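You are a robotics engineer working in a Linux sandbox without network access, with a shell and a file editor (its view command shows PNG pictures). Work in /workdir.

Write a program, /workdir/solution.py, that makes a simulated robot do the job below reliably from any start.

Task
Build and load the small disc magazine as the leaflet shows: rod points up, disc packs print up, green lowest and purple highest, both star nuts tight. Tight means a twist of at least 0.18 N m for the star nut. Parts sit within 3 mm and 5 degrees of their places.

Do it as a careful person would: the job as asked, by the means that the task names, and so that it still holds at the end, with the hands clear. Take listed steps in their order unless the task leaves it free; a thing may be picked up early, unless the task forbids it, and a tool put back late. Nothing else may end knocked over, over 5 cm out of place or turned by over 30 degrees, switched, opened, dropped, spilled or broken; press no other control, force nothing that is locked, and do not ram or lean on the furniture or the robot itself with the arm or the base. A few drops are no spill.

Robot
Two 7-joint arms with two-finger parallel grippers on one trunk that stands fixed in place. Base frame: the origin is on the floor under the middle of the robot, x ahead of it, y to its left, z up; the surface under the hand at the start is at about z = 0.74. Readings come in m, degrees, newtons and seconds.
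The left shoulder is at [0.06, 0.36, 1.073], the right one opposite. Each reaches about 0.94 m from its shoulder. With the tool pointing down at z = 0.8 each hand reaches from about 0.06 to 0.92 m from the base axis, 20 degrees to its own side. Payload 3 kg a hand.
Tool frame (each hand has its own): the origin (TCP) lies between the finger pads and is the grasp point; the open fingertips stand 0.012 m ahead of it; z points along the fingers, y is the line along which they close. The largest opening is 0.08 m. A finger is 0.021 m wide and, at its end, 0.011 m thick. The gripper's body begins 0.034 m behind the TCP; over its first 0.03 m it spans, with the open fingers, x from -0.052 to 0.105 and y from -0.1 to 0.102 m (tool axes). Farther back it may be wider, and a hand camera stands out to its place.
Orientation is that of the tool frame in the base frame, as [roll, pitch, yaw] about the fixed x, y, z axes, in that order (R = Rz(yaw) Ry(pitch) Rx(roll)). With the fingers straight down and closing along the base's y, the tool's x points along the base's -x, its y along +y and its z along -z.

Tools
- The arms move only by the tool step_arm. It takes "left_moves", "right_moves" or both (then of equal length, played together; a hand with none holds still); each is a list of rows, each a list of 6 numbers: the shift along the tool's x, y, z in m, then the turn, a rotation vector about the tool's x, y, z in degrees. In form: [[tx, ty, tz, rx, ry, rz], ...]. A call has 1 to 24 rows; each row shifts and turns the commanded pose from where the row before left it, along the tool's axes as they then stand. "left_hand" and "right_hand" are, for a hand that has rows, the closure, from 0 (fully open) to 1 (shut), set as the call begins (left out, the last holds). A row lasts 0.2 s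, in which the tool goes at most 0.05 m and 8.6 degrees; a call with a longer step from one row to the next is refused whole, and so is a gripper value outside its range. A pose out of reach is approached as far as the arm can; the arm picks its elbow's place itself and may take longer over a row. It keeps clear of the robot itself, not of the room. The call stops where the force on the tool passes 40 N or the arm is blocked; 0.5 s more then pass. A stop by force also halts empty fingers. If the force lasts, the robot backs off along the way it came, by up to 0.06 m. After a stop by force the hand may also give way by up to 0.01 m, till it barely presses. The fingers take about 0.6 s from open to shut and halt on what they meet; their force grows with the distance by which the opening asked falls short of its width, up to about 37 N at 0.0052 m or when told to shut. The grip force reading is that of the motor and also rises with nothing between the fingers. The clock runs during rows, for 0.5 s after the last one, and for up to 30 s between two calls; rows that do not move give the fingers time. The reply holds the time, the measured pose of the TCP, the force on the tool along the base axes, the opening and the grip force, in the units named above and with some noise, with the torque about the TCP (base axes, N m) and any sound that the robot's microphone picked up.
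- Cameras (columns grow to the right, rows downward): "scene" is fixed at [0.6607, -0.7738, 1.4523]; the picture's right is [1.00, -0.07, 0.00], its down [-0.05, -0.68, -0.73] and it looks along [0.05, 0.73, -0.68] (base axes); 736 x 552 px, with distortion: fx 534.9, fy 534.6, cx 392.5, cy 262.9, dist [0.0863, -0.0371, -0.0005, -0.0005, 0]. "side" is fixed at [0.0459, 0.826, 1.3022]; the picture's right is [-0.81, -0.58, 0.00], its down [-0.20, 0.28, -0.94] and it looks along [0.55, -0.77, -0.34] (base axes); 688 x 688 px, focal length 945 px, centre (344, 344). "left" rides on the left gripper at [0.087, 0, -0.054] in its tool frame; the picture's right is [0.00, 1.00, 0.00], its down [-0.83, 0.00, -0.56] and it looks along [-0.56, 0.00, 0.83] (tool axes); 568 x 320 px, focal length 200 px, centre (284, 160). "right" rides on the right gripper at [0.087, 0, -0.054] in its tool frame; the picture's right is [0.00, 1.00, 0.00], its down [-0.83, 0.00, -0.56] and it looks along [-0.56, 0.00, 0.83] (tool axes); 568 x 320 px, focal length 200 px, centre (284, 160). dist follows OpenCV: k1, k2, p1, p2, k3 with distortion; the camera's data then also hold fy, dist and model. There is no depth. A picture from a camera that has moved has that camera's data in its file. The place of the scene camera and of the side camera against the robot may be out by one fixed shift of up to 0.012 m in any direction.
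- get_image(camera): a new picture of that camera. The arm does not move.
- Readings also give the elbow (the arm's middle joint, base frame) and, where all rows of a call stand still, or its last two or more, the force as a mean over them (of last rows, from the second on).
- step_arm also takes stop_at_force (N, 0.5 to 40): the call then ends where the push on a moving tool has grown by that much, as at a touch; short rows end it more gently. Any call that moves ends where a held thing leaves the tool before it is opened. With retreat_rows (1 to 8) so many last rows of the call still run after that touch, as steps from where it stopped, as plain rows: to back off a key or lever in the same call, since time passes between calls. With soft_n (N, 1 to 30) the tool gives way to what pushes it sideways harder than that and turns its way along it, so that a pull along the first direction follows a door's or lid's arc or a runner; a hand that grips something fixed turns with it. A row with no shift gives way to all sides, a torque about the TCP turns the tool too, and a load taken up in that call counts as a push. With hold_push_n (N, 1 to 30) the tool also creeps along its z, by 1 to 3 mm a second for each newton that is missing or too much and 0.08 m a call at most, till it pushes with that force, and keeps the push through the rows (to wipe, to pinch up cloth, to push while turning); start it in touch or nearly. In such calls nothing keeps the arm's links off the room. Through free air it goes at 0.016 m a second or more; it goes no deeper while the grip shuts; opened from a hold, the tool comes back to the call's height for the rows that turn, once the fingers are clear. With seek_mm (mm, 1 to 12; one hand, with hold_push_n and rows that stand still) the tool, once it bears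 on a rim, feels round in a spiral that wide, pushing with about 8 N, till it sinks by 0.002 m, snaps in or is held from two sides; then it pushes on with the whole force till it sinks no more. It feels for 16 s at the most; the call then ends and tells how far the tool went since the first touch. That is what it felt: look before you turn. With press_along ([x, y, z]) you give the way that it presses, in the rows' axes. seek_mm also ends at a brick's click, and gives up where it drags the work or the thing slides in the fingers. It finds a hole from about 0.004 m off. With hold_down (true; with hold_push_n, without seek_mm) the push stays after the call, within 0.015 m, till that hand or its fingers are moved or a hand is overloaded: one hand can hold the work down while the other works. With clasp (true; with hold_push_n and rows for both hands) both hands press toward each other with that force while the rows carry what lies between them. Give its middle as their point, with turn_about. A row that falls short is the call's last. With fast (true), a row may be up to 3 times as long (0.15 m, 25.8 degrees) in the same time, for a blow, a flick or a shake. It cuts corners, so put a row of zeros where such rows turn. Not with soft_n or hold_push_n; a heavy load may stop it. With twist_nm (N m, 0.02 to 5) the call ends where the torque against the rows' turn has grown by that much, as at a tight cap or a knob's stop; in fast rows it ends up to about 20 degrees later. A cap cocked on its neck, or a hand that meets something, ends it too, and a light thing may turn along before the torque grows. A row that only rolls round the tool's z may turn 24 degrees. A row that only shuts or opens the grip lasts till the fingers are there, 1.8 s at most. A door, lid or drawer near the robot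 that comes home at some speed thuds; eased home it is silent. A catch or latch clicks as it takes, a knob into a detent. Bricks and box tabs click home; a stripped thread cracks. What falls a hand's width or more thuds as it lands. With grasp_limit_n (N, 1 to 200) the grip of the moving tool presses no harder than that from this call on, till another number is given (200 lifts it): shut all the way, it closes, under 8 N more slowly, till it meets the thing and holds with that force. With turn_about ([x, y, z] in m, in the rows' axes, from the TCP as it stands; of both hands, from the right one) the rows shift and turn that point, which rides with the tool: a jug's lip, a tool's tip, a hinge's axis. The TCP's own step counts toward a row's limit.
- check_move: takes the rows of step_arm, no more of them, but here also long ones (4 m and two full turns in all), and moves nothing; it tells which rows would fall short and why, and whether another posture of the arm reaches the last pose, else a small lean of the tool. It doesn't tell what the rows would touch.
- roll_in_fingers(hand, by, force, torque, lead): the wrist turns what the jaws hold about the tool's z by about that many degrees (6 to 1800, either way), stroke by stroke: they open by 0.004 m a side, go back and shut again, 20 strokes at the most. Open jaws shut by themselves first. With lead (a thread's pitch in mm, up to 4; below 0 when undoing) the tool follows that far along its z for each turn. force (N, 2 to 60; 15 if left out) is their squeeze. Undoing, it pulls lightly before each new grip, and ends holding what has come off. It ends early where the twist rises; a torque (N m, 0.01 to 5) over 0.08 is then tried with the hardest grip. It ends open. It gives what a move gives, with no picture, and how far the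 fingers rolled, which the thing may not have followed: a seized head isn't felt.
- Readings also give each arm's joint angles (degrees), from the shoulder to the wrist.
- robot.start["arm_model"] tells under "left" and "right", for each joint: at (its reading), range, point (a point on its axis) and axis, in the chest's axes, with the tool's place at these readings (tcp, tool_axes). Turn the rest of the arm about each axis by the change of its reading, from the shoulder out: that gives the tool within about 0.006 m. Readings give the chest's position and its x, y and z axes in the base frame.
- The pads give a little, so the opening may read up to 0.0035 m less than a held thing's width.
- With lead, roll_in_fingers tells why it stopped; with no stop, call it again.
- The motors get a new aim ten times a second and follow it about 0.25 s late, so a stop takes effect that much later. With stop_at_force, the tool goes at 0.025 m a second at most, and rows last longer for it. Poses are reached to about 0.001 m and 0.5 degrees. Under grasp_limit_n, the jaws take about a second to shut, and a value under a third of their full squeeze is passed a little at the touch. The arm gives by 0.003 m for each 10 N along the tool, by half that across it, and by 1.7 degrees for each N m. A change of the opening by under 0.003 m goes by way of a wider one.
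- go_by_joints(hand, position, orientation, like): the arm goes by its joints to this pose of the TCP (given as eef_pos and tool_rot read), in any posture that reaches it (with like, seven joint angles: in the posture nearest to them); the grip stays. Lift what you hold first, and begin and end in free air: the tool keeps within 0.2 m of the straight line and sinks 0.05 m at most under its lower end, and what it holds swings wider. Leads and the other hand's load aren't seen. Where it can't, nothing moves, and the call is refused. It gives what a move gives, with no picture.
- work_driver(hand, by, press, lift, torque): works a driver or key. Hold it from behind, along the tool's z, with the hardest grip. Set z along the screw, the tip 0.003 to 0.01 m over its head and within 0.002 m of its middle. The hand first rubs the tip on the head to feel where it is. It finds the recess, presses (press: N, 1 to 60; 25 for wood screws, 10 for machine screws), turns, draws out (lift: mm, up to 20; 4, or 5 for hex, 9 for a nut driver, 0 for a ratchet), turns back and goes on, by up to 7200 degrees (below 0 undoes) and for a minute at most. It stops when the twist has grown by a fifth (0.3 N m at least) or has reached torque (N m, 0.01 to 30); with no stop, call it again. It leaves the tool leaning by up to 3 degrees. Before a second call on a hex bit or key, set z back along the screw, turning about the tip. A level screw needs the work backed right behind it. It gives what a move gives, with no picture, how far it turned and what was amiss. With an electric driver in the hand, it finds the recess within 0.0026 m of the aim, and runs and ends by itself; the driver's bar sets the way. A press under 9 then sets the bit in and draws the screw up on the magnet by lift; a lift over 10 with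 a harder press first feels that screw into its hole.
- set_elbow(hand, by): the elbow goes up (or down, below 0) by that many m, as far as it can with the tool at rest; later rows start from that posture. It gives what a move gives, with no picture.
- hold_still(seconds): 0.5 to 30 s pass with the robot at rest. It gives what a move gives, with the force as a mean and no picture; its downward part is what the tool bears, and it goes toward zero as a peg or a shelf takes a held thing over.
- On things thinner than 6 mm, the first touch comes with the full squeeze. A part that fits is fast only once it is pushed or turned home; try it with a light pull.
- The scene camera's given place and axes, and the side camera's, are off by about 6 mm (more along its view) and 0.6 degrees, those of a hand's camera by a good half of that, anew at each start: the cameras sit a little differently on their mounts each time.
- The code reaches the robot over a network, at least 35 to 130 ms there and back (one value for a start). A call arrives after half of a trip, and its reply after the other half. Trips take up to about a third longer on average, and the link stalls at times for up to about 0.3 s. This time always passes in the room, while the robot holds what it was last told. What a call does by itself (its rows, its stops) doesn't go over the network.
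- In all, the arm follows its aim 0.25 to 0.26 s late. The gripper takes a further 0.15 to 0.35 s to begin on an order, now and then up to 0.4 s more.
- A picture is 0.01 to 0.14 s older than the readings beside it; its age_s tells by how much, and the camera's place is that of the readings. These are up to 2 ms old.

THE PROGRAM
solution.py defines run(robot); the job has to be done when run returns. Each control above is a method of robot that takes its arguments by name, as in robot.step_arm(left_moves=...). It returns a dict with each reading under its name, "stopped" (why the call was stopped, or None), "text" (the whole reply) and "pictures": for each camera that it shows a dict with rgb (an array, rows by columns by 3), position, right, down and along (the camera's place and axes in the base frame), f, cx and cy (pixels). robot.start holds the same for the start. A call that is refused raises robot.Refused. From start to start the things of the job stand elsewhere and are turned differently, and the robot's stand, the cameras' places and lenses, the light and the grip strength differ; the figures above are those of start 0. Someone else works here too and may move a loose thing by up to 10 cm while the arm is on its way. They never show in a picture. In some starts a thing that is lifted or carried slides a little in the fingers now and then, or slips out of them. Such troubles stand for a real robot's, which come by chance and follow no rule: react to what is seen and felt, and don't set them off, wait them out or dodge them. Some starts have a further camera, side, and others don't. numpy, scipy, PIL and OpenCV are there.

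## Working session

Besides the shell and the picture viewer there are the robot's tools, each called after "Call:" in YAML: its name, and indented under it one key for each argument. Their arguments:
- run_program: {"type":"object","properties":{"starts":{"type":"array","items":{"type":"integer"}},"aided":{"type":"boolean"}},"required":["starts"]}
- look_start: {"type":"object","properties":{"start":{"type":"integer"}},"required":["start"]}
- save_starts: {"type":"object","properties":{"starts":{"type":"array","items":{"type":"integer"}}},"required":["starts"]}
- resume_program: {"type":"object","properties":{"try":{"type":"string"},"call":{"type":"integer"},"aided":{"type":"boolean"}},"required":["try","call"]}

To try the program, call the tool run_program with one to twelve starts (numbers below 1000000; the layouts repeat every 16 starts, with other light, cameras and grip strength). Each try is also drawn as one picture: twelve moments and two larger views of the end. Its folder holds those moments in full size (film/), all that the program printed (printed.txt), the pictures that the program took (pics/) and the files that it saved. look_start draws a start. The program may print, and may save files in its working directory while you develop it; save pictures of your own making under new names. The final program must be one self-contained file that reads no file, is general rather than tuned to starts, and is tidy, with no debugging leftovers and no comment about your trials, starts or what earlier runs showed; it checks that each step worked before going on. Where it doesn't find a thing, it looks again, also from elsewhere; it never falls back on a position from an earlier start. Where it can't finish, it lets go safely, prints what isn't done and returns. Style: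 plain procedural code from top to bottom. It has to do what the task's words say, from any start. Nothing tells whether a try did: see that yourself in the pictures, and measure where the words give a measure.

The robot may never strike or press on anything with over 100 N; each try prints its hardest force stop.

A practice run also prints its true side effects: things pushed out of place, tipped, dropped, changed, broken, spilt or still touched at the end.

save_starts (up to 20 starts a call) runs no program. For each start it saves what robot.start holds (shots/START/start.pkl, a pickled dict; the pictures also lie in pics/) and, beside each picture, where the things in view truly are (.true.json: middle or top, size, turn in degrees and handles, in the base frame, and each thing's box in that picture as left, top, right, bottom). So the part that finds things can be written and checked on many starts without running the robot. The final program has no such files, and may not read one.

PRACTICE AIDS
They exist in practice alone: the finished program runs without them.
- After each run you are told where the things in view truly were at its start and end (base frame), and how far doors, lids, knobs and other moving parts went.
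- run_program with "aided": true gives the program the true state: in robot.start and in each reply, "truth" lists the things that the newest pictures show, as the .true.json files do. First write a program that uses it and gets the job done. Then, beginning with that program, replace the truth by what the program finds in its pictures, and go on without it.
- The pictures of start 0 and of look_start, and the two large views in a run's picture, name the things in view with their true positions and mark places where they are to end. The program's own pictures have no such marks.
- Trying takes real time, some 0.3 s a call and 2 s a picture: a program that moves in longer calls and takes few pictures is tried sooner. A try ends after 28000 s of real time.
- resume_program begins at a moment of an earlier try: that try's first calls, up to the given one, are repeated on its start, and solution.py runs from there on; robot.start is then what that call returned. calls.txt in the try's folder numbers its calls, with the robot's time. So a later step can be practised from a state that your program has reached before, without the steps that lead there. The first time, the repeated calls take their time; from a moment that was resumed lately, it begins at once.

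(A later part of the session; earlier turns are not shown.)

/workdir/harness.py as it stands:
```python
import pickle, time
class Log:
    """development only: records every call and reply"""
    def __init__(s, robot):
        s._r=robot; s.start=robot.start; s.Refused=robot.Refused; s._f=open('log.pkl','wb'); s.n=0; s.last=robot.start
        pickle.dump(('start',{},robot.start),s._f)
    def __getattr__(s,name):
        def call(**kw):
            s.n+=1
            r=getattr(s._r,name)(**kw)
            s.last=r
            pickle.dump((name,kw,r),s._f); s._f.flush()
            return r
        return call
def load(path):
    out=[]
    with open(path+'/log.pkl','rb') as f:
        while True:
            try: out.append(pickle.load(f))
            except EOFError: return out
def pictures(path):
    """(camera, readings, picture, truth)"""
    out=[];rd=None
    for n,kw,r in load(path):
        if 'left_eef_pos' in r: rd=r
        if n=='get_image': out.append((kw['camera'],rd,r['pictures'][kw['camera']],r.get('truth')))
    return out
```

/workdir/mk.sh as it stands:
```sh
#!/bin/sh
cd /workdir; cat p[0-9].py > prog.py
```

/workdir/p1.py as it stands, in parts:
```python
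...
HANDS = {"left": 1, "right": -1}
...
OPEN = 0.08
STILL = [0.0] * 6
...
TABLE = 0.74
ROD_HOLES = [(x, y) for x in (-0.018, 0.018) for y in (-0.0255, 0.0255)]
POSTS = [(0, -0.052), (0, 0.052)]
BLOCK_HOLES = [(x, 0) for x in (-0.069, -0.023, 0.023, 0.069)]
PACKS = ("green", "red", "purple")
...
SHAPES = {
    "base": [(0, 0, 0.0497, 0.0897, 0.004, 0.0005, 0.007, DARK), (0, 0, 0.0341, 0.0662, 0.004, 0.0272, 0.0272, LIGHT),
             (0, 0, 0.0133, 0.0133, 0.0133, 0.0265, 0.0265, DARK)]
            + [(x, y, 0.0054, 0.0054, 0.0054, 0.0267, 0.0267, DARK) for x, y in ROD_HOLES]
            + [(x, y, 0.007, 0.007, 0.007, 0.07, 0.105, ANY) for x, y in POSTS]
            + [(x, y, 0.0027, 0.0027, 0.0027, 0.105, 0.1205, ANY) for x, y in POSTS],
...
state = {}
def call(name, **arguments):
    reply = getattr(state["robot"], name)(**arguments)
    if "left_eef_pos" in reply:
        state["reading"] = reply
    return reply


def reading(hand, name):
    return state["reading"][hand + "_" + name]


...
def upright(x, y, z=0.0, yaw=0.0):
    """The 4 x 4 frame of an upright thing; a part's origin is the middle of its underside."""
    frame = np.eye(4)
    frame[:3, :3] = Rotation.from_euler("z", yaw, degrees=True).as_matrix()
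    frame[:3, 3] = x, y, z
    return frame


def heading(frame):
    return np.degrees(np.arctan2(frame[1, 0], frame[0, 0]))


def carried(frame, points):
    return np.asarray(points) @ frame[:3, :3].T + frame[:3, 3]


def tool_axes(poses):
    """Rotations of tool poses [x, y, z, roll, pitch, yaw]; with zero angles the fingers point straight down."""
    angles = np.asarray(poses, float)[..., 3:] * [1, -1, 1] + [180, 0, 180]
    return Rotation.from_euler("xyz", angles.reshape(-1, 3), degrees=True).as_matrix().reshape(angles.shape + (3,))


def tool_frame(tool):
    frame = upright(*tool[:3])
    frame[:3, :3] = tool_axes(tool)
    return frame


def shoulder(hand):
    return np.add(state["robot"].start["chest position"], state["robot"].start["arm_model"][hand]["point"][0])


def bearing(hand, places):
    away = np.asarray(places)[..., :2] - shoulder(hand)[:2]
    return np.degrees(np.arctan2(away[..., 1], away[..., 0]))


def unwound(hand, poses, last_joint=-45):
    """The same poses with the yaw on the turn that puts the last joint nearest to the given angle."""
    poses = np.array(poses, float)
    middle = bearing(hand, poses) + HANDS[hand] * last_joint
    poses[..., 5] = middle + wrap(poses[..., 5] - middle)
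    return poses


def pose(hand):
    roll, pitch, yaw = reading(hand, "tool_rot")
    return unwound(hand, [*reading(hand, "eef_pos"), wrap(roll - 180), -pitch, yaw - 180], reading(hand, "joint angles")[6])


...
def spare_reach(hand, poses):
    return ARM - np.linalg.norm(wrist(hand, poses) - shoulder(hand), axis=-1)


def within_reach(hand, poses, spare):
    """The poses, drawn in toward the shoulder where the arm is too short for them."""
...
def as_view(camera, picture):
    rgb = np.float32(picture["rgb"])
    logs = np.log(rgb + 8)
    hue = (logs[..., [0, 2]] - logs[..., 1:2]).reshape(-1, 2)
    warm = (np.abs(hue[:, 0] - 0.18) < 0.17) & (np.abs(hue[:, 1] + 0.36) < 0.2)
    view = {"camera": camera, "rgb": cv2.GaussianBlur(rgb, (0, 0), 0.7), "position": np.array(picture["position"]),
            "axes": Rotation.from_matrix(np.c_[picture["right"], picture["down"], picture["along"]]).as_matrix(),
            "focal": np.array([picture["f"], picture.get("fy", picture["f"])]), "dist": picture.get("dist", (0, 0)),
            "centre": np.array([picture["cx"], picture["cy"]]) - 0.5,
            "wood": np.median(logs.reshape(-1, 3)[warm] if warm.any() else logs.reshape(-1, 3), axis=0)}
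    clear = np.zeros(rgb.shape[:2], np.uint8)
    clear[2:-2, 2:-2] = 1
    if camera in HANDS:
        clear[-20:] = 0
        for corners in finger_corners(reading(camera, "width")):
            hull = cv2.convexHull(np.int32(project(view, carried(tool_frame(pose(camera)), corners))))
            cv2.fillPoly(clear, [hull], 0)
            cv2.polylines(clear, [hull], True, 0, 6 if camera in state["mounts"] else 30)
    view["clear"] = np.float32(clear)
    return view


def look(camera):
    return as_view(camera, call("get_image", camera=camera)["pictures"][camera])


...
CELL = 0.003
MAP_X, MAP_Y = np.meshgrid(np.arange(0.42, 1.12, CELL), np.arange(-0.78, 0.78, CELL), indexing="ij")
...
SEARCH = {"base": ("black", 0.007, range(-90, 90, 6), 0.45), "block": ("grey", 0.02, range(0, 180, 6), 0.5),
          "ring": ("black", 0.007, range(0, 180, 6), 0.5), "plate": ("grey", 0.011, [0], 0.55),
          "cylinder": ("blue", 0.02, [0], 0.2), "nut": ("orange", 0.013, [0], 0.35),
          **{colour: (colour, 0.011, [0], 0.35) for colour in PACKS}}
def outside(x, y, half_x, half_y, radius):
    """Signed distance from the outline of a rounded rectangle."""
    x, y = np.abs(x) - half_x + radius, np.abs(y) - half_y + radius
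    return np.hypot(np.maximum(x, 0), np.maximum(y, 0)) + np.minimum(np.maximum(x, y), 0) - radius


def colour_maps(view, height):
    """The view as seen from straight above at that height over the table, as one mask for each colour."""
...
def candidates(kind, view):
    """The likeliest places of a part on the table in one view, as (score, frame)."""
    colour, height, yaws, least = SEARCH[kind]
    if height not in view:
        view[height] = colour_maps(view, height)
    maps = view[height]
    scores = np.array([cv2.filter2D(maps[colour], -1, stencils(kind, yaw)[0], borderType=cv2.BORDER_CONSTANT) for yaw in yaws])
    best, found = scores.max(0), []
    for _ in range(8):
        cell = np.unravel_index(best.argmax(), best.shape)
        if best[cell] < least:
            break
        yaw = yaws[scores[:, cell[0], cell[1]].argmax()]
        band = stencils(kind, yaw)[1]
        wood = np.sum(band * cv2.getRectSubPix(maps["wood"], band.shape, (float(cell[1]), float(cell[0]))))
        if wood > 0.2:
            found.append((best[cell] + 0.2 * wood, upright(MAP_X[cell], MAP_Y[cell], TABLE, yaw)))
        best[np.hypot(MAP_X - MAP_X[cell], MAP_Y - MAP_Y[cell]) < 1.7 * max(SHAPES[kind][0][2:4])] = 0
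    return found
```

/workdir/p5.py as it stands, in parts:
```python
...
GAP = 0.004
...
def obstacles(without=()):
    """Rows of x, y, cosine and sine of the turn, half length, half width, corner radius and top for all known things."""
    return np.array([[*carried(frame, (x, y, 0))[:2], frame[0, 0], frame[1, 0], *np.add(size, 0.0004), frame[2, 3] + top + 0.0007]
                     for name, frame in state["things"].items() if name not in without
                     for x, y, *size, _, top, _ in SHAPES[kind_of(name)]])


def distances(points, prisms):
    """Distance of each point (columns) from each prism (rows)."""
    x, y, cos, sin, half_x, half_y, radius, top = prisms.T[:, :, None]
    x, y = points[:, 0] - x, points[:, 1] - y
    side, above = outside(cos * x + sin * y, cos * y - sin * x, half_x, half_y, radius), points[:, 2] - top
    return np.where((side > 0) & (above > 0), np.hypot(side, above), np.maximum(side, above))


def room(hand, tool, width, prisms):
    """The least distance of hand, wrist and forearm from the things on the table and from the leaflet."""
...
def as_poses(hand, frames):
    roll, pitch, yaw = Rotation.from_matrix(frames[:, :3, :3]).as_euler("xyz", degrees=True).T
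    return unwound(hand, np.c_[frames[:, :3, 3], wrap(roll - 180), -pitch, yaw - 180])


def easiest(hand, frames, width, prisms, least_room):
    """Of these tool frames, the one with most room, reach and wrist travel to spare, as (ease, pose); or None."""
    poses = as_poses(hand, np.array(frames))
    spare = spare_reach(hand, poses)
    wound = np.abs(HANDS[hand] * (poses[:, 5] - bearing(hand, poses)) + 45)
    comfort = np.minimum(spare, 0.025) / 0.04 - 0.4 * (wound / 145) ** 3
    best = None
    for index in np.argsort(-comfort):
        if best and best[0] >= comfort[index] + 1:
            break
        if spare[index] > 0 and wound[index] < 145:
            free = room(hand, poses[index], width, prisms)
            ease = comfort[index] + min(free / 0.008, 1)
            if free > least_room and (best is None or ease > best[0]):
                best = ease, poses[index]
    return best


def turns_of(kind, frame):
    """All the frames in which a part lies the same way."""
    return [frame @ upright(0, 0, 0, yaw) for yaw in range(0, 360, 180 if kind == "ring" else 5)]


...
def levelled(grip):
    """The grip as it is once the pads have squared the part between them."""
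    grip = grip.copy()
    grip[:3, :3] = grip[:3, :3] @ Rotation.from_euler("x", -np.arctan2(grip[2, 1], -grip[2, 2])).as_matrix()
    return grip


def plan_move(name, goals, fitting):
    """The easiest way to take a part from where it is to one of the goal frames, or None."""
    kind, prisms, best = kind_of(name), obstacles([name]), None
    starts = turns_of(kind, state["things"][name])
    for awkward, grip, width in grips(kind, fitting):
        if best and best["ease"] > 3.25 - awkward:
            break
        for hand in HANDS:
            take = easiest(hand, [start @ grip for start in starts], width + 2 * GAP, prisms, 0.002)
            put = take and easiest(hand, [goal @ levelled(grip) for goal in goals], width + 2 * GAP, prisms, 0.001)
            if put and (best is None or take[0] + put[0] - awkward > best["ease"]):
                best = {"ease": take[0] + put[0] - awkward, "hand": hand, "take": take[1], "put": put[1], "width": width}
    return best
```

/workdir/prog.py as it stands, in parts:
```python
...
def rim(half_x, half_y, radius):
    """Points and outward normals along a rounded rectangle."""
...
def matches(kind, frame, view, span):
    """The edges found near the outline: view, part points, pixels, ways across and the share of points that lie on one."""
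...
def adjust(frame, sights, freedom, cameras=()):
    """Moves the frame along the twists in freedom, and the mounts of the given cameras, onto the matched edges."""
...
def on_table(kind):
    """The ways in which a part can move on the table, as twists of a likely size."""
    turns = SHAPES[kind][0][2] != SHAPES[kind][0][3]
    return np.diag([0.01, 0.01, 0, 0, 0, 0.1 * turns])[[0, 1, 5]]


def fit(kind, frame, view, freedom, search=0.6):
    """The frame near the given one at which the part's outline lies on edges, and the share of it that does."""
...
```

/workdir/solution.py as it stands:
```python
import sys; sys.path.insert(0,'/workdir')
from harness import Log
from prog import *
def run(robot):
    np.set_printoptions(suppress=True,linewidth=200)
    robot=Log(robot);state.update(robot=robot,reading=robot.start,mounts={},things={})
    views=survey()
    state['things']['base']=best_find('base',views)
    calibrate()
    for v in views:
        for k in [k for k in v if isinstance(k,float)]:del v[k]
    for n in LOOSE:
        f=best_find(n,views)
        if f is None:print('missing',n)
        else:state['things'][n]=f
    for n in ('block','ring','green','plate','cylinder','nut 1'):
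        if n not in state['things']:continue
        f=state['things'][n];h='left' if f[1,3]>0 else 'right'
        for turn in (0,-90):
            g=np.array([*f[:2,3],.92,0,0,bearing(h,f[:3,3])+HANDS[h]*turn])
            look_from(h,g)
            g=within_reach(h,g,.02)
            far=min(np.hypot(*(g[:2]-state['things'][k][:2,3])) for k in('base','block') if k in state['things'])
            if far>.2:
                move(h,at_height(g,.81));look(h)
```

```bash
cd /workdir; cat > p3.py <<'EOF'


# ---------------------------------------------------------------- moving

TRAVEL_HEIGHT = 0.93


def rows_along(way):
    axes = tool_axes(way)
    shifts = np.einsum("nij,ni->nj", axes[:-1], np.diff(way[:, :3], axis=0))
    turns = Rotation.from_matrix(axes[:-1].transpose(0, 2, 1) @ axes[1:]).as_rotvec(degrees=True)
    return np.c_[shifts, turns].tolist()


def move(hand, goal, step=0.04, rest=2, **options):
    """Moves the tool along a line, bent inward where that would be out of reach. False if the move was stopped."""
    way = np.linspace(pose(hand), unwound(hand, goal), 60)
    way[1:-1] = within_reach(hand, way[1:-1], min(0.02, *spare_reach(hand, way[[0, -1]])) - 0.002)
    change = np.diff(way, axis=0)
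    effort = np.maximum(np.linalg.norm(change[:, :3], axis=1) / step, np.abs(change[:, 3:]).sum(1) / 8)
    effort = np.r_[0, np.cumsum(effort + 1e-9)]
    marks = np.linspace(0, effort[-1], int(effort[-1]) + 2)
    rows = rows_along(np.column_stack([np.interp(marks, effort, column) for column in way.T])) + [STILL] * rest
    for first in range(0, len(rows), 24):
        if call("step_arm", **{hand + "_moves": rows[first:first + 24]}, **options)["stopped"]:
            return False
    return True


def at_height(tool, z):
    return np.r_[tool[:2], z, tool[3:]]


def set_jaws(hand, width):
    call("step_arm", **{hand + "_moves": [STILL], hand + "_hand": float(np.clip(1 - width / OPEN, 0, 1))})


def settle(hand, tool, point=(0, 0, 0), tolerance=0.0003):
    """Works off the error that a move leaves, so that a point riding with the tool is where that pose would put it."""
    goal = carried(tool_frame(tool), point)
    for gain in (1, 0.7, 0.7, 0.7, 0.7):
        now = pose(hand)
        error = unwound(hand, tool) - now
        if np.abs(error[3:]).max() < 0.45:
            error = np.r_[goal - carried(tool_frame(now), point), 0, 0, 0]
            if np.hypot(*error[:2]) < tolerance and abs(error[2]) < 0.0012:
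                return True
        if np.linalg.norm(error[:3]) > 0.012 or not move(hand, now + gain * error):
            return False
    return np.hypot(*(goal - carried(tool_frame(pose(hand)), point))[:2]) < 0.002


def feel_down(hand, z, force=4, step=0.005):
    """Lowers the tool to that height, or till it touches something. True if it touched."""
    return not move(hand, at_height(pose(hand), z), step, 0, stop_at_force=force)


def rise(hand, z=TRAVEL_HEIGHT):
    """Lifts the tool straight up, slowly at first. False if the move was stopped."""
    if pose(hand)[2] > z - 0.02:
        return True
    return (move(hand, at_height(pose(hand), pose(hand)[2] + 0.02), 0.007, 0)
            and move(hand, within_reach(hand, at_height(pose(hand), z), 0), 0.025, 0))


def park(hand):
    goal = np.array([0.5, 0.42 * HANDS[hand], 1.05, 0, 0, 0])
    if np.linalg.norm(pose(hand)[:3] - goal[:3]) > 0.03:
        rise(hand)
        move(hand, goal, rest=0)


def travel(hand, goal, **options):
    """Goes over everything on the table to a pose high above it; the other hand makes way. False if stopped."""
    other = "left" if hand == "right" else "right"
    if HANDS[other] * (pose(other)[1] - goal[1]) < 0.45 or HANDS[other] * pose(other)[1] < 0.25:
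        park(other)
    return rise(hand, min(goal[2], TRAVEL_HEIGHT)) and move(hand, goal, **options)


def look_from(hand, goal):
    rise(hand, min(goal[2], TRAVEL_HEIGHT))
    travel(hand, within_reach(hand, goal, 0.005), **{hand + "_hand": 0.0})
    return look(hand)
EOF
cat > p4.py <<'EOF'


# ---------------------------------------------------------------- knowing where things are

LOOSE = ("block", "ring", *PACKS, "plate", "cylinder", "nut 1", "nut 2")
RODS = ("rod 1", "rod 2", "rod 3", "rod 4")


def kind_of(name):
    return name.split()[0]


def covers(name, frame, point):
    x, y, _ = carried(np.linalg.inv(frame), point)
    return outside(x, y, *SHAPES[kind_of(name)][0][2:5]) < 0.006


def note(name, frame):
    """Records where a thing is; the rods that still stand in the block go with it."""
    state["things"][name] = frame
    if name == "block":
        for rod, (x, y) in zip(RODS, BLOCK_HOLES):
            if rod not in state["fitted"]:
                state["things"][rod] = frame @ upright(x, y, 0.008)


def best_find(name, views):
    """Where the views show a part that is not one of the other known things, or None."""
    kind, finds = kind_of(name), []
    for view in views:
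        for score, frame in candidates(kind, view)[:4]:
            frame, support = fit(kind, frame, view, on_table(kind), 1.0)
            taken = any(covers(other, place, frame[:3, 3]) for other, place in state["things"].items()
                        if other != name and (name != "block" or other not in RODS))
            if support > 0.5 and score + support > SEARCH[kind][3] + 0.85 and not taken:
                finds.append((score + support - np.linalg.norm(frame[:2, 3] - view["position"][:2]) / 2, frame))
    if not finds:
        return None
    frame = max(finds, key=lambda find: find[0])[1]
    if name == "block" and name in state["things"] and frame[:2, 0] @ state["things"][name][:2, 0] < 0:
        frame = frame @ upright(0, 0, 0, 180)
    return frame


def survey(x=0.64, pitch=2):
    stops = (("left", 0.40), ("left", 0.12), ("right", -0.44), ("right", -0.16))
    return [look_from(hand, [x, y, 1.03, 0, pitch, 0]) for hand, y in stops]


def calibrate(hand, base, views):
    """Looks at the base from several sides, and so finds the mount of the hand's camera and the base as that arm sees it."""
    views = [view for view in views if view["camera"] == hand]
    for turn, pitch, z in ((60, 0, 0.92), (0, -20, 0.93), (-15, 0, 0.9), (-90, 0, 0.9), (-170, 20, 0.92), (-90, 0, 0.98)):
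        goal = np.array([*base[:2, 3], z, 0, pitch, bearing(hand, base[:3, 3]) + HANDS[hand] * turn])
        goal[:2] -= tool_axes(goal)[:2, 2] * (z - TABLE - 0.03) + (0.1 * (z > 0.95), 0)
        views.append(look_from(hand, goal))
    state["mounts"][hand] = np.zeros(7)
    fits = [fit("base", base, view, on_table("base"), 1.5) for view in views]
    sights = [matches("base", frame, view, 2) for (frame, support), view in zip(fits, views) if support > 0.5]
    for _ in range(4):
        if len(sights) < 4:
            raise RuntimeError("the %s hand's pictures of the base do not agree" % hand)
        base = adjust(base, sights, on_table("base"), [hand])
        sights = [sight for sight in (matches("base", base, view, 2) for view in views) if sight[-1] > 0.4]
    state["bases"][hand] = state["things"]["base"] = base
    print("DBG base", hand, base[:3, 3].round(4), round(heading(base), 2), [round(float(sight[-1]), 2) for sight in sights], (state["mounts"][hand] * 1000).round(1))


def map_table(views):
    """Notes where bare wood is seen, and where it ends at the foot of the leaflet."""
    wood = np.max([colour_maps(view, 0.0)["wood"] for view in views], axis=0)
    state["bare"] = cv2.distanceTransform(np.uint8(wood), cv2.DIST_L2, 5) * CELL
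    blocked = cv2.morphologyEx(1 - wood, cv2.MORPH_OPEN, np.ones((25, 25), np.uint8)) > 0
    edge = np.where(blocked & (MAP_X > 0.86) & (np.abs(MAP_Y) < 0.55), MAP_X, MAP_X.max()).min(0)
    state["far edge"] = cv2.erode(edge[None], np.ones((1, 21), np.uint8))[0]


def find(names, views):
    """Finds the loose parts in the views; for those that are not found there, it looks again from elsewhere."""
    for name in names:
        state["things"].pop(name, None)
    for other_look in ((0.64, 2), (0.74, -12), (0.58, 14), None):
        for name in names:
            frame = None if name in state["things"] else best_find(name, views)
            if frame is not None:
                note(name, frame)
        missing = [name for name in names if name not in state["things"]]
        if not missing:
            return
        views = survey(*other_look) if other_look else []
    raise RuntimeError("not found: " + ", ".join(missing))


def find_everything():
    views = survey()
    find(["base"], views)
    for hand in HANDS:
        calibrate(hand, state["things"]["base"], views)
    for view in views:
        view["maps"].clear()
    map_table(views)
    find(LOOSE, views)


def measure(name, view):
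    """Checks in a view that a loose part is about where it was thought to be, and notes its exact place."""
    if name in RODS:
        return measure("block", view) and matches("rod", state["things"][name], view, 3)[-1] > 0.35
    frame, support = fit(kind_of(name), state["things"][name], view, on_table(kind_of(name)))
    print("DBG measure", name, ((frame - state["things"][name])[:2, 3] * 1000).round(1), round(support, 2))
    if support > 0.45:
        note(name, frame)
    return support > 0.45
EOF
python - <<'EOF'
s=open('/workdir/p1.py').read()
s=s.replace('''    if height not in view:
        view[height] = colour_maps(view, height)
    maps = view[height]
''','''    if height not in view["maps"]:
        view["maps"][height] = colour_maps(view, height)
    maps = view["maps"][height]
''').replace('''view = {"camera": camera, "rgb"''','''view = {"camera": camera, "maps": {}, "rgb"''')
open('/workdir/p1.py','w').write(s)
EOF
cat > p6.py <<'EOF'


# ---------------------------------------------------------------- taking a part and putting it down

def approach(hand, tool, width, prisms, height):
    """Comes down from above to that height over a pose, feeling its way where the hand has little room."""
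    lift = height
    while tool[2] + lift < pose(hand)[2] - 0.01 and room(hand, at_height(tool, tool[2] + lift), width, prisms) < 0.012:
        lift += 0.01
    if not move(hand, at_height(tool, tool[2] + lift), 0.025):
        return False
    return lift == height or settle(hand, at_height(tool, tool[2] + lift), tolerance=0.0008) and not feel_down(hand, tool[2] + height)


def look_again(name, view):
    """Finds a part that is no longer where it was."""
    name = "block" if name in RODS else name
    frame = best_find(name, [view])
    if frame is not None:
        note(name, frame)
    else:
        find([name], [look_from(view["camera"], at_height(pose(view["camera"]), 1.02))])


def take(name, plan):
    """Grips a part as planned and lifts it. Returns its frame in the tool's, or None if it has to be planned anew."""
    hand, width, planned = plan["hand"], plan["width"], state["things"][name]
    tool = plan["take"]
    view = look_from(hand, at_height(tool, TRAVEL_HEIGHT))
    if not measure(name, view):
        return look_again(name, view)
    if np.linalg.norm((state["things"][name] - planned)[:2, 3]) > 0.004:
        return None
    grip = np.linalg.inv(planned) @ tool_frame(tool)
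    tool = as_poses(hand, (state["things"][name] @ grip)[None])[0]
    set_jaws(hand, width + 2 * GAP)
    if not approach(hand, tool, width + 2 * GAP, obstacles([name]), 0.035):
        return None
    view = look(hand)
    if not measure(name, view):
        return look_again(name, look_from(hand, at_height(pose(hand), TRAVEL_HEIGHT)))
    tool = as_poses(hand, (state["things"][name] @ grip)[None])[0]
    if not settle(hand, at_height(tool, pose(hand)[2]), tolerance=0.0008) or feel_down(hand, tool[2] + 0.001, 5):
        print("DBG touched on the way down", pose(hand) - tool, state["reading"]["stopped"])
        return None
    settle(hand, tool, tolerance=0.0005)
    held = np.linalg.inv(levelled(np.linalg.inv(state["things"][name]) @ tool_frame(pose(hand))))
    held[1, 3] = 0
    set_jaws(hand, 0)
    print("DBG grip", name, reading(hand, "width"), (held[:3, 3] * 1000).round(1), (pose(hand) - tool).round(4))
    if abs(reading(hand, "width") - width + 0.0012) > 0.0035:
        set_jaws(hand, width + 2 * GAP)
        return None
    del state["things"][name]
    state["held"] = hand, name
    rise(hand, carrying_height(held))
    return held


def carrying_height(held):
    return max(TRAVEL_HEIGHT, 0.89 + np.linalg.norm(held[:3, 3]))


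def lost(hand, name, width):
    """True if the part has left the fingers; then it is looked for."""
    if reading(hand, "width") > width - 0.006:
        return False
    print("DBG LOST", name, state["reading"]["stopped"])
    state["held"] = None
    raise RuntimeError("lost " + name)


def let_go(hand, name, frame, width):
    set_jaws(hand, width + 2 * GAP)
    state["held"] = None
    note(name, frame)
    rise(hand)


def in_hand(hand, kind, held):
    view = look(hand)
    tool = tool_frame(pose(hand))
    freedom = np.array([[*0.005 * tool[:3, 0], 0, 0, 0], [*0.005 * tool[:3, 2], 0, 0, 0], [0, 0, 0, *0.05 * tool[:3, 1]]])
    frame, support = fit(kind, tool @ held, view, freedom)
    change = np.linalg.inv(tool) @ frame @ np.linalg.inv(held)
    print("DBG in hand", kind, ((np.linalg.inv(tool) @ frame - held)[:3, 3] * 1000).round(1), Rotation.from_matrix(change[:3, :3]).as_rotvec(degrees=True).round(1), round(support, 2), round(matches(kind, tool @ held, view, 2)[-1], 2))
    return held


def put_down(name, plan, held, goal):
    """Sets a held part down on the table."""
    hand, width = plan["hand"], plan["width"]
    tool = plan["put"]
    travel(hand, at_height(tool, carrying_height(held)))
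    if lost(hand, name, width):
        return
    approach(hand, tool, width, obstacles(), 0.015)
    feel_down(hand, tool[2] - 0.01, 3, 0.003)
    frame = tool_frame(pose(hand)) @ held
    let_go(hand, name, upright(*frame[:2, 3], TABLE, heading(frame)), width)


def staging_spots(name):
    """Free places on the table that both hands reach well, roomiest first."""
    prisms = obstacles([name])
    size = max(SHAPES[kind_of(name)][0][2:4])
    spots = np.stack([MAP_X, MAP_Y, np.full_like(MAP_X, TABLE), state["bare"]], -1)[::5, ::5].reshape(-1, 4)
    gaps = distances(spots, prisms)
    merit = np.minimum(gaps.min(0) - size, 0.05) + np.minimum(gaps[prisms[:, -1] > 0.8].min(0), 0.15) / 2 - np.abs(spots[:, 1]) / 10
    near = np.min([np.linalg.norm(spots[:, :2] - shoulder(hand)[:2], axis=1) for hand in HANDS], axis=0) < 0.74
    merit[(spots[:, 3] < min(size, 0.04) + 0.02) | (gaps.min(0) < size + 0.02) | ~near] = -np.inf
    chosen = []
    while len(chosen) < 8 and np.isfinite(merit.max()):
        chosen.append(spots[merit.argmax(), :3])
        merit[np.linalg.norm(spots[:, :3] - chosen[-1], axis=1) < 0.06] = -np.inf
    return chosen


def plan_with(changes, name, goals, fitting):
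    """The plan that there would be with some things in other places, or gone."""
    things = state["things"]
    state["things"] = {key: frame for key, frame in {**things, **changes}.items() if frame is not None}
    plan = plan_move(name, goals, fitting)
    state["things"] = things
    return plan


def plan_shift(name):
    """A plan that brings a part to a place on the table from which it can be fitted, or None."""
    for spot in staging_spots(name):
        goals = [upright(*spot, yaw) for yaw in range(0, 360, 30)]
        plan = plan_move(name, goals, False)
        if plan is None and spare_reach("left" if spot[1] < 0 else "right", [*spot, 0, 0, 0]) > 0.03:
            return None
        if plan and plan_with({name: plan["goal"]}, name, seat_goals(name), True):
            return plan
    return None


def shift(name):
    """Moves a part to a handier place. False if there is no way to."""
    for _ in range(6):
        plan = plan_shift(name)
        if plan is None:
            return False
        print("DBG shift", name, plan["hand"], round(plan["ease"], 2), plan["take"].round(3), plan["put"].round(3))
        held = take(name, plan)
        if held is not None:
            put_down(name, plan, held, plan["goal"])
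            return True
    return False


# ---------------------------------------------------------------- fitting the parts

# Heights of a part's foot over the table: when it is seated, when it first meets the magazine,
# and the most at which it is guided well enough to be let go.
SEATING = {"cylinder": (0.008, 0.0275, 0.015), "plate": (0.045, 0.057, 0.051), "rod": (0.008, 0.0275, 0.016),
           "green": (0.059, 0.114, 0.067), "red": (0.074, 0.114, 0.079), "purple": (0.089, 0.114, 0.093),
           "ring": (0.105, 0.122, 0.108), "nut": (0.115, 0.122, 0.124)}


def free_places(kind):
    """Where on the base a part of that kind is still missing."""
    places = {"rod": ROD_HOLES[::-1], "nut": POSTS}.get(kind, [(0, 0)])
    return [place for place in places if (kind, place) not in state["fitted"].values()]


def seat_goals(name, place=None):
    kind = kind_of(name)
    seated, _, guided = SEATING[kind]
    return turns_of(kind, state["things"]["base"] @ upright(*(place or free_places(kind)[0]), max(seated, guided - 0.003)))


def insert(name, plan, held, place):
    """Brings a held part over its place and lowers it in, feeling for the way where it bears on a rim. True if it went in."""
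    hand, width, kind = plan["hand"], plan["width"], kind_of(name)
    seated, entry, guided = (TABLE + height for height in SEATING[kind])
    in_hand(hand, kind, held)
    travel(hand, within_reach(hand, at_height(plan["put"], carrying_height(held)), 0))
    if lost(hand, name, width):
        return False
    seat = state["bases"][hand] @ upright(*place, seated - TABLE, heading(plan["goal"]) - heading(state["things"]["base"]))
    tool = as_poses(hand, (seat @ np.linalg.inv(held))[None])[0]
    prisms, lowest = obstacles(), tool[2] - 0.004
    while room(hand, at_height(tool, lowest), width + 2 * GAP, prisms) < 0.0005 and lowest < tool[2] + guided - seated - 0.002:
        lowest += 0.001
    approach(hand, tool, width, prisms, entry - seated + 0.008)
    held = in_hand(hand, kind, held)
    for attempt, (x, y) in enumerate([(0, 0)] + [(0.0005 * np.sqrt(k) * np.cos(2.4 * k), 0.0005 * np.sqrt(k) * np.sin(2.4 * k)) for k in range(1, 12)]):
        settle(hand, tool + (x, y, entry - seated + 0.003, 0, 0, 0), held[:3, 3])
        touched = feel_down(hand, lowest, 5, 0.003)
        foot = carried(tool_frame(pose(hand)), held[:3, 3])
        print("DBG lower", name, attempt, touched, ((foot - seat[:3, 3]) * 1000).round(1), "lowest", round((lowest - tool[2]) * 1000, 1), reading(hand, "contact_force"))
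        if lost(hand, name, width):
            return False
        if foot[2] < guided:
            return True
        move(hand, at_height(pose(hand), tool[2] + entry - seated + 0.003), 0.01)
    return False


def screw_down(hand):
    for _ in range(6):
        text = call("roll_in_fingers", hand=hand, by=1800, force=15, torque=0.25, lead=1.0)["text"]
        print("DBG roll", [line for line in text.split("\n") if not line.startswith(("left", "right", "chest"))], pose(hand).round(4))
        if "rose to the torque" in text:
            return True
    return False


def install(kind):
    """Fits one part of that kind."""
    for _ in range(10):
        names = [name for name in state["things"] if kind_of(name) == kind and name not in state["fitted"]]
        place = free_places(kind)[0]
        plans = [(plan_move(name, seat_goals(name, place), True), name) for name in names]
        plans = [(plan, name) for plan, name in plans if plan]
        if not plans:
            if not any(shift(name) for name in names):
                raise RuntimeError("no way was found to reach the " + kind)
            continue
        plan, name = max(plans, key=lambda choice: choice[0]["ease"])
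        print("DBG plan", name, plan["hand"], round(plan["ease"], 2), plan["take"].round(3), plan["put"].round(3), "t", state["reading"]["time"])
        held = take(name, plan)
        if held is None:
            continue
        hand = plan["hand"]
        if not insert(name, plan, held, place):
            raise RuntimeError("the %s does not go in" % kind)
        if kind == "nut" and not screw_down(hand):
            raise RuntimeError("a star nut does not get tight")
        state["fitted"][name] = kind, place
        let_go(hand, name, state["things"]["base"] @ upright(*place, SEATING[kind][0]), plan["width"])
        look(hand)
        return
    raise RuntimeError("the %s could not be picked up" % kind)


STEPS = ("cylinder", "plate", "rod", "rod", "rod", "rod", *PACKS, "ring", "nut", "nut")


def fetch_awkward_parts():
    """Shifts the parts that the growing magazine would put out of reach."""
    base = state["things"]["base"]
    built = {rod: base @ upright(*hole, SEATING["rod"][0]) for rod, hole in zip(RODS, ROD_HOLES)}
    for name in (*PACKS, "ring", "nut 1", "nut 2"):
        later = dict(built, ring=base @ upright(0, 0, SEATING["ring"][0])) if kind_of(name) == "nut" else built
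        plan = plan_with(later, name, seat_goals(name), True)
        if plan is None or plan["ease"] < 1.2:
            shift(name)


def run(robot):
    state.clear()
    state.update(robot=robot, reading=robot.start, mounts={}, bases={}, things={}, fitted={}, held=None)
    try:
        find_everything()
        fetch_awkward_parts()
        for kind in STEPS:
            install(kind)
        print("The magazine is built and loaded.")
    except RuntimeError as problem:
        print("Not finished:", problem)
    for hand in HANDS:
        park(hand)
EOF
python - <<'EOF'
s=open('/workdir/p5.py').read()
s=s.replace("best = ease, poses[index]","best = ease, poses[index], index").replace("as (ease, pose); or None","as (ease, pose, index); or None")
s=s.replace('''"take": take[1], "put": put[1], "width": width}''','''"width": width,
                        "take": take[1], "put": put[1], "goal": goals[put[2]]}''')
open('/workdir/p5.py','w').write(s)
EOF
./mk.sh
cat > dev_solution.py <<'EOF'
import sys; sys.path.insert(0,'/workdir')
from harness import Log
import numpy as np, time, builtins
np.set_printoptions(suppress=True,linewidth=200)
def run(robot):
    import importlib, prog
    importlib.reload(prog)
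    robot=Log(robot);t0=time.time();f=open('dbg.txt','w')
    def p(*a):
        print('[%d]'%robot.n,*a,file=f,flush=True)
        if not str(a[0]).startswith('DBG'):print(*a)
    prog.print=p
    prog.run(robot)
    p('real time',round(time.time()-t0))
EOF
cp dev_solution.py solution.py
```

```text
(no output)
```

Call:
run_program:
  starts: [3]
  aided: true

```text
start 3: the program ran to its end; ended at 174 s after 108 calls; force stops 12, the hardest at 45 N; side effects: loader ram is still touched; picture: runs/015_start3/film.png
truly, at the start (base frame, m): lift cylinder middle [0.666, 0.201, 0.764], turned -70.0 degrees; lift plate middle [0.615, -0.084, 0.747], turned 40.0 degrees; guide rod middle [0.78, 0.278, 0.801], turned -64.0 degrees; guide rod middle [0.8, 0.236, 0.801], turned -64.0 degrees; guide rod middle [0.82, 0.195, 0.801], turned -64.0 degrees; guide rod middle [0.84, 0.153, 0.801], turned -64.0 degrees; fine disc pack middle [0.628, -0.198, 0.747], turned -172.0 degrees; medium disc pack middle [0.735, -0.328, 0.747], turned -122.0 degrees; coarse disc pack middle [0.849, -0.463, 0.747], turned 134.0 degrees; ring plate middle [0.864, -0.126, 0.745], turned -2.0 degrees; star nut middle [0.772, -0.235, 0.749], turned 44.0 degrees; star nut middle [0.59, -0.396, 0.749], turned -123.0 degrees; rod block middle [0.81, 0.215, 0.754], turned -64.0 degrees
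truly, at the end (base frame, m): lift cylinder middle [0.498, 0.419, 1.025], turned -12.0 degrees; lift plate middle [0.615, -0.084, 0.747], turned 40.0 degrees; guide rod middle [0.78, 0.278, 0.801], turned -64.0 degrees; guide rod middle [0.8, 0.236, 0.801], turned -64.0 degrees; guide rod middle [0.82, 0.195, 0.801], turned -64.0 degrees; guide rod middle [0.84, 0.153, 0.801], turned -64.0 degrees; fine disc pack middle [0.628, -0.198, 0.747], turned -172.0 degrees; medium disc pack middle [0.735, -0.328, 0.747], turned -122.0 degrees; coarse disc pack middle [0.849, -0.463, 0.747], turned 134.0 degrees; ring plate middle [0.864, -0.126, 0.745], turned -2.0 degrees; star nut middle [0.772, -0.235, 0.749], turned 44.0 degrees; star nut middle [0.59, -0.396, 0.749], turned -123.0 degrees
Not finished: the cylinder does not go in
real time 175
```

```bash
cd /workdir && ls && wc -l p?.py && cat mk.sh dev_solution.py harness.py && cat runs/015_start3/dbg.txt | head -100
```

```text
__pycache__
ba0.py
data.py
dev_solution.py
devlib.py
geo.py
harness.py
mk.sh
motion.py
ortho.py
p1.py
p2.py
p3.py
p4.py
p5.py
p6.py
pics
prog.py
runs
sheet.py
shots
solution.py
start0
t.py
t1.py
t2.py
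t3.py
t4.py
t5.py
t6.py
t7.py
t8.py
t9.py
tab.py
v
viz.py
  260 p1.py
  129 p2.py
   84 p3.py
  113 p4.py
  126 p5.py
  266 p6.py
  978 total
#!/bin/sh
cd /workdir; cat p[0-9].py > prog.py
import sys; sys.path.insert(0,'/workdir')
from harness import Log
import numpy as np, time, builtins
np.set_printoptions(suppress=True,linewidth=200)
def run(robot):
    import importlib, prog
    importlib.reload(prog)
    robot=Log(robot);t0=time.time();f=open('dbg.txt','w')
    def p(*a):
        print('[%d]'%robot.n,*a,file=f,flush=True)
        if not str(a[0]).startswith('DBG'):print(*a)
    prog.print=p
    prog.run(robot)
    p('real time',round(time.time()-t0))
import pickle, time
class Log:
    """development only: records every call and reply"""
    def __init__(s, robot):
        s._r=robot; s.start=robot.start; s.Refused=robot.Refused; s._f=open('log.pkl','wb'); s.n=0; s.last=robot.start
        pickle.dump(('start',{},robot.start),s._f)
    def __getattr__(s,name):
        def call(**kw):
            s.n+=1
            r=getattr(s._r,name)(**kw)
            s.last=r
            pickle.dump((name,kw,r),s._f); s._f.flush()
            return r
        return call
def load(path):
    out=[]
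    with open(path+'/log.pkl','rb') as f:
        while True:
            try: out.append(pickle.load(f))
            except EOFError: return out
def pictures(path):
    """(camera, readings, picture, truth)"""
    out=[];rd=None
    for n,kw,r in load(path):
        if 'left_eef_pos' in r: rd=r
        if n=='get_image': out.append((kw['camera'],rd,r['pictures'][kw['camera']],r.get('truth')))
    return out
[23] DBG base left [ 0.7294 -0.0302  0.74  ] 0.01 [0.79, 0.83, 0.83, 0.8, 0.87, 0.89, 0.91, 0.89] [-0.2  3.8  3.2 -5.9  3.1  0.5 -4.5]
[38] DBG base right [ 0.7303 -0.0305  0.74  ] -0.04 [0.77, 0.87, 0.87, 0.75, 0.86, 0.87, 0.91, 0.85] [-0.3 -3.1 -1.3  2.4 -0.6  1.   1.7]
[38] DBG plan cylinder left 2.51 [  0.666   0.201   0.79    0.     -0.    -60.   ] [  0.73   -0.031   0.802   0.     -0.    -65.039] t 66.3
[41] DBG measure cylinder [ 0.2 -0. ] 0.96
[44] DBG measure cylinder [-0.3  0.5] 0.92
[49] DBG grip cylinder 0.0066 [ 0.   0.  49.8] [ 0.0002 -0.0003  0.0003 -0.1     0.3     0.    ]
[52] DBG in hand cylinder [ 0.3 -0.   0. ] [ 0.  -3.3 -0. ] 0.92 0.81
[57] DBG in hand cylinder [-2.2  0.   3.4] [ 0.  -0.8 -0. ] 0.86 0.83
[62] DBG lower cylinder 0 True [ 3.2 -1.3 30.6] lowest 5.0 [1.5, -1.3, 0.3]
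[65] DBG lower cylinder 1 True [ 2.7  0.4 31.2] lowest 5.0 [-0.3, 1.2, 0.4]
[68] DBG lower cylinder 2 True [ 2.6 -0.6 31.1] lowest 5.0 [0.4, -1.0, 1.0]
[72] DBG lower cylinder 3 True [ 4.7 -2.4 30.6] lowest 5.0 [1.5, -1.1, 0.6]
[76] DBG lower cylinder 4 True [ 2.5 -0.5 31. ] lowest 5.0 [0.6, 0.2, 1.2]
[79] DBG lower cylinder 5 True [ 3.3 -3.6 30.4] lowest 5.0 [0.2, 2.3, 1.8]
[84] DBG lower cylinder 6 True [ 2.3  0.2 31. ] lowest 5.0 [0.6, -0.6, 0.2]
[87] DBG lower cylinder 7 True [ 3.   1.  30.9] lowest 5.0 [0.2, 0.5, 1.1]
[90] DBG lower cylinder 8 True [ 4.4 -0.6 30.6] lowest 5.0 [0.3, 0.3, 0.3]
[94] DBG lower cylinder 9 True [ 3.8 -1.5 29.9] lowest 5.0 [1.8, -0.9, 0.0]
[99] DBG lower cylinder 10 True [ 5.4 -1.2 29.9] lowest 5.0 [-0.5, 1.0, 0.6]
[103] DBG lower cylinder 11 True [ 5.3 -0.9 29.6] lowest 5.0 [0.0, -0.8, 0.3]
[104] Not finished: the cylinder does not go in
[108] real time 175
```

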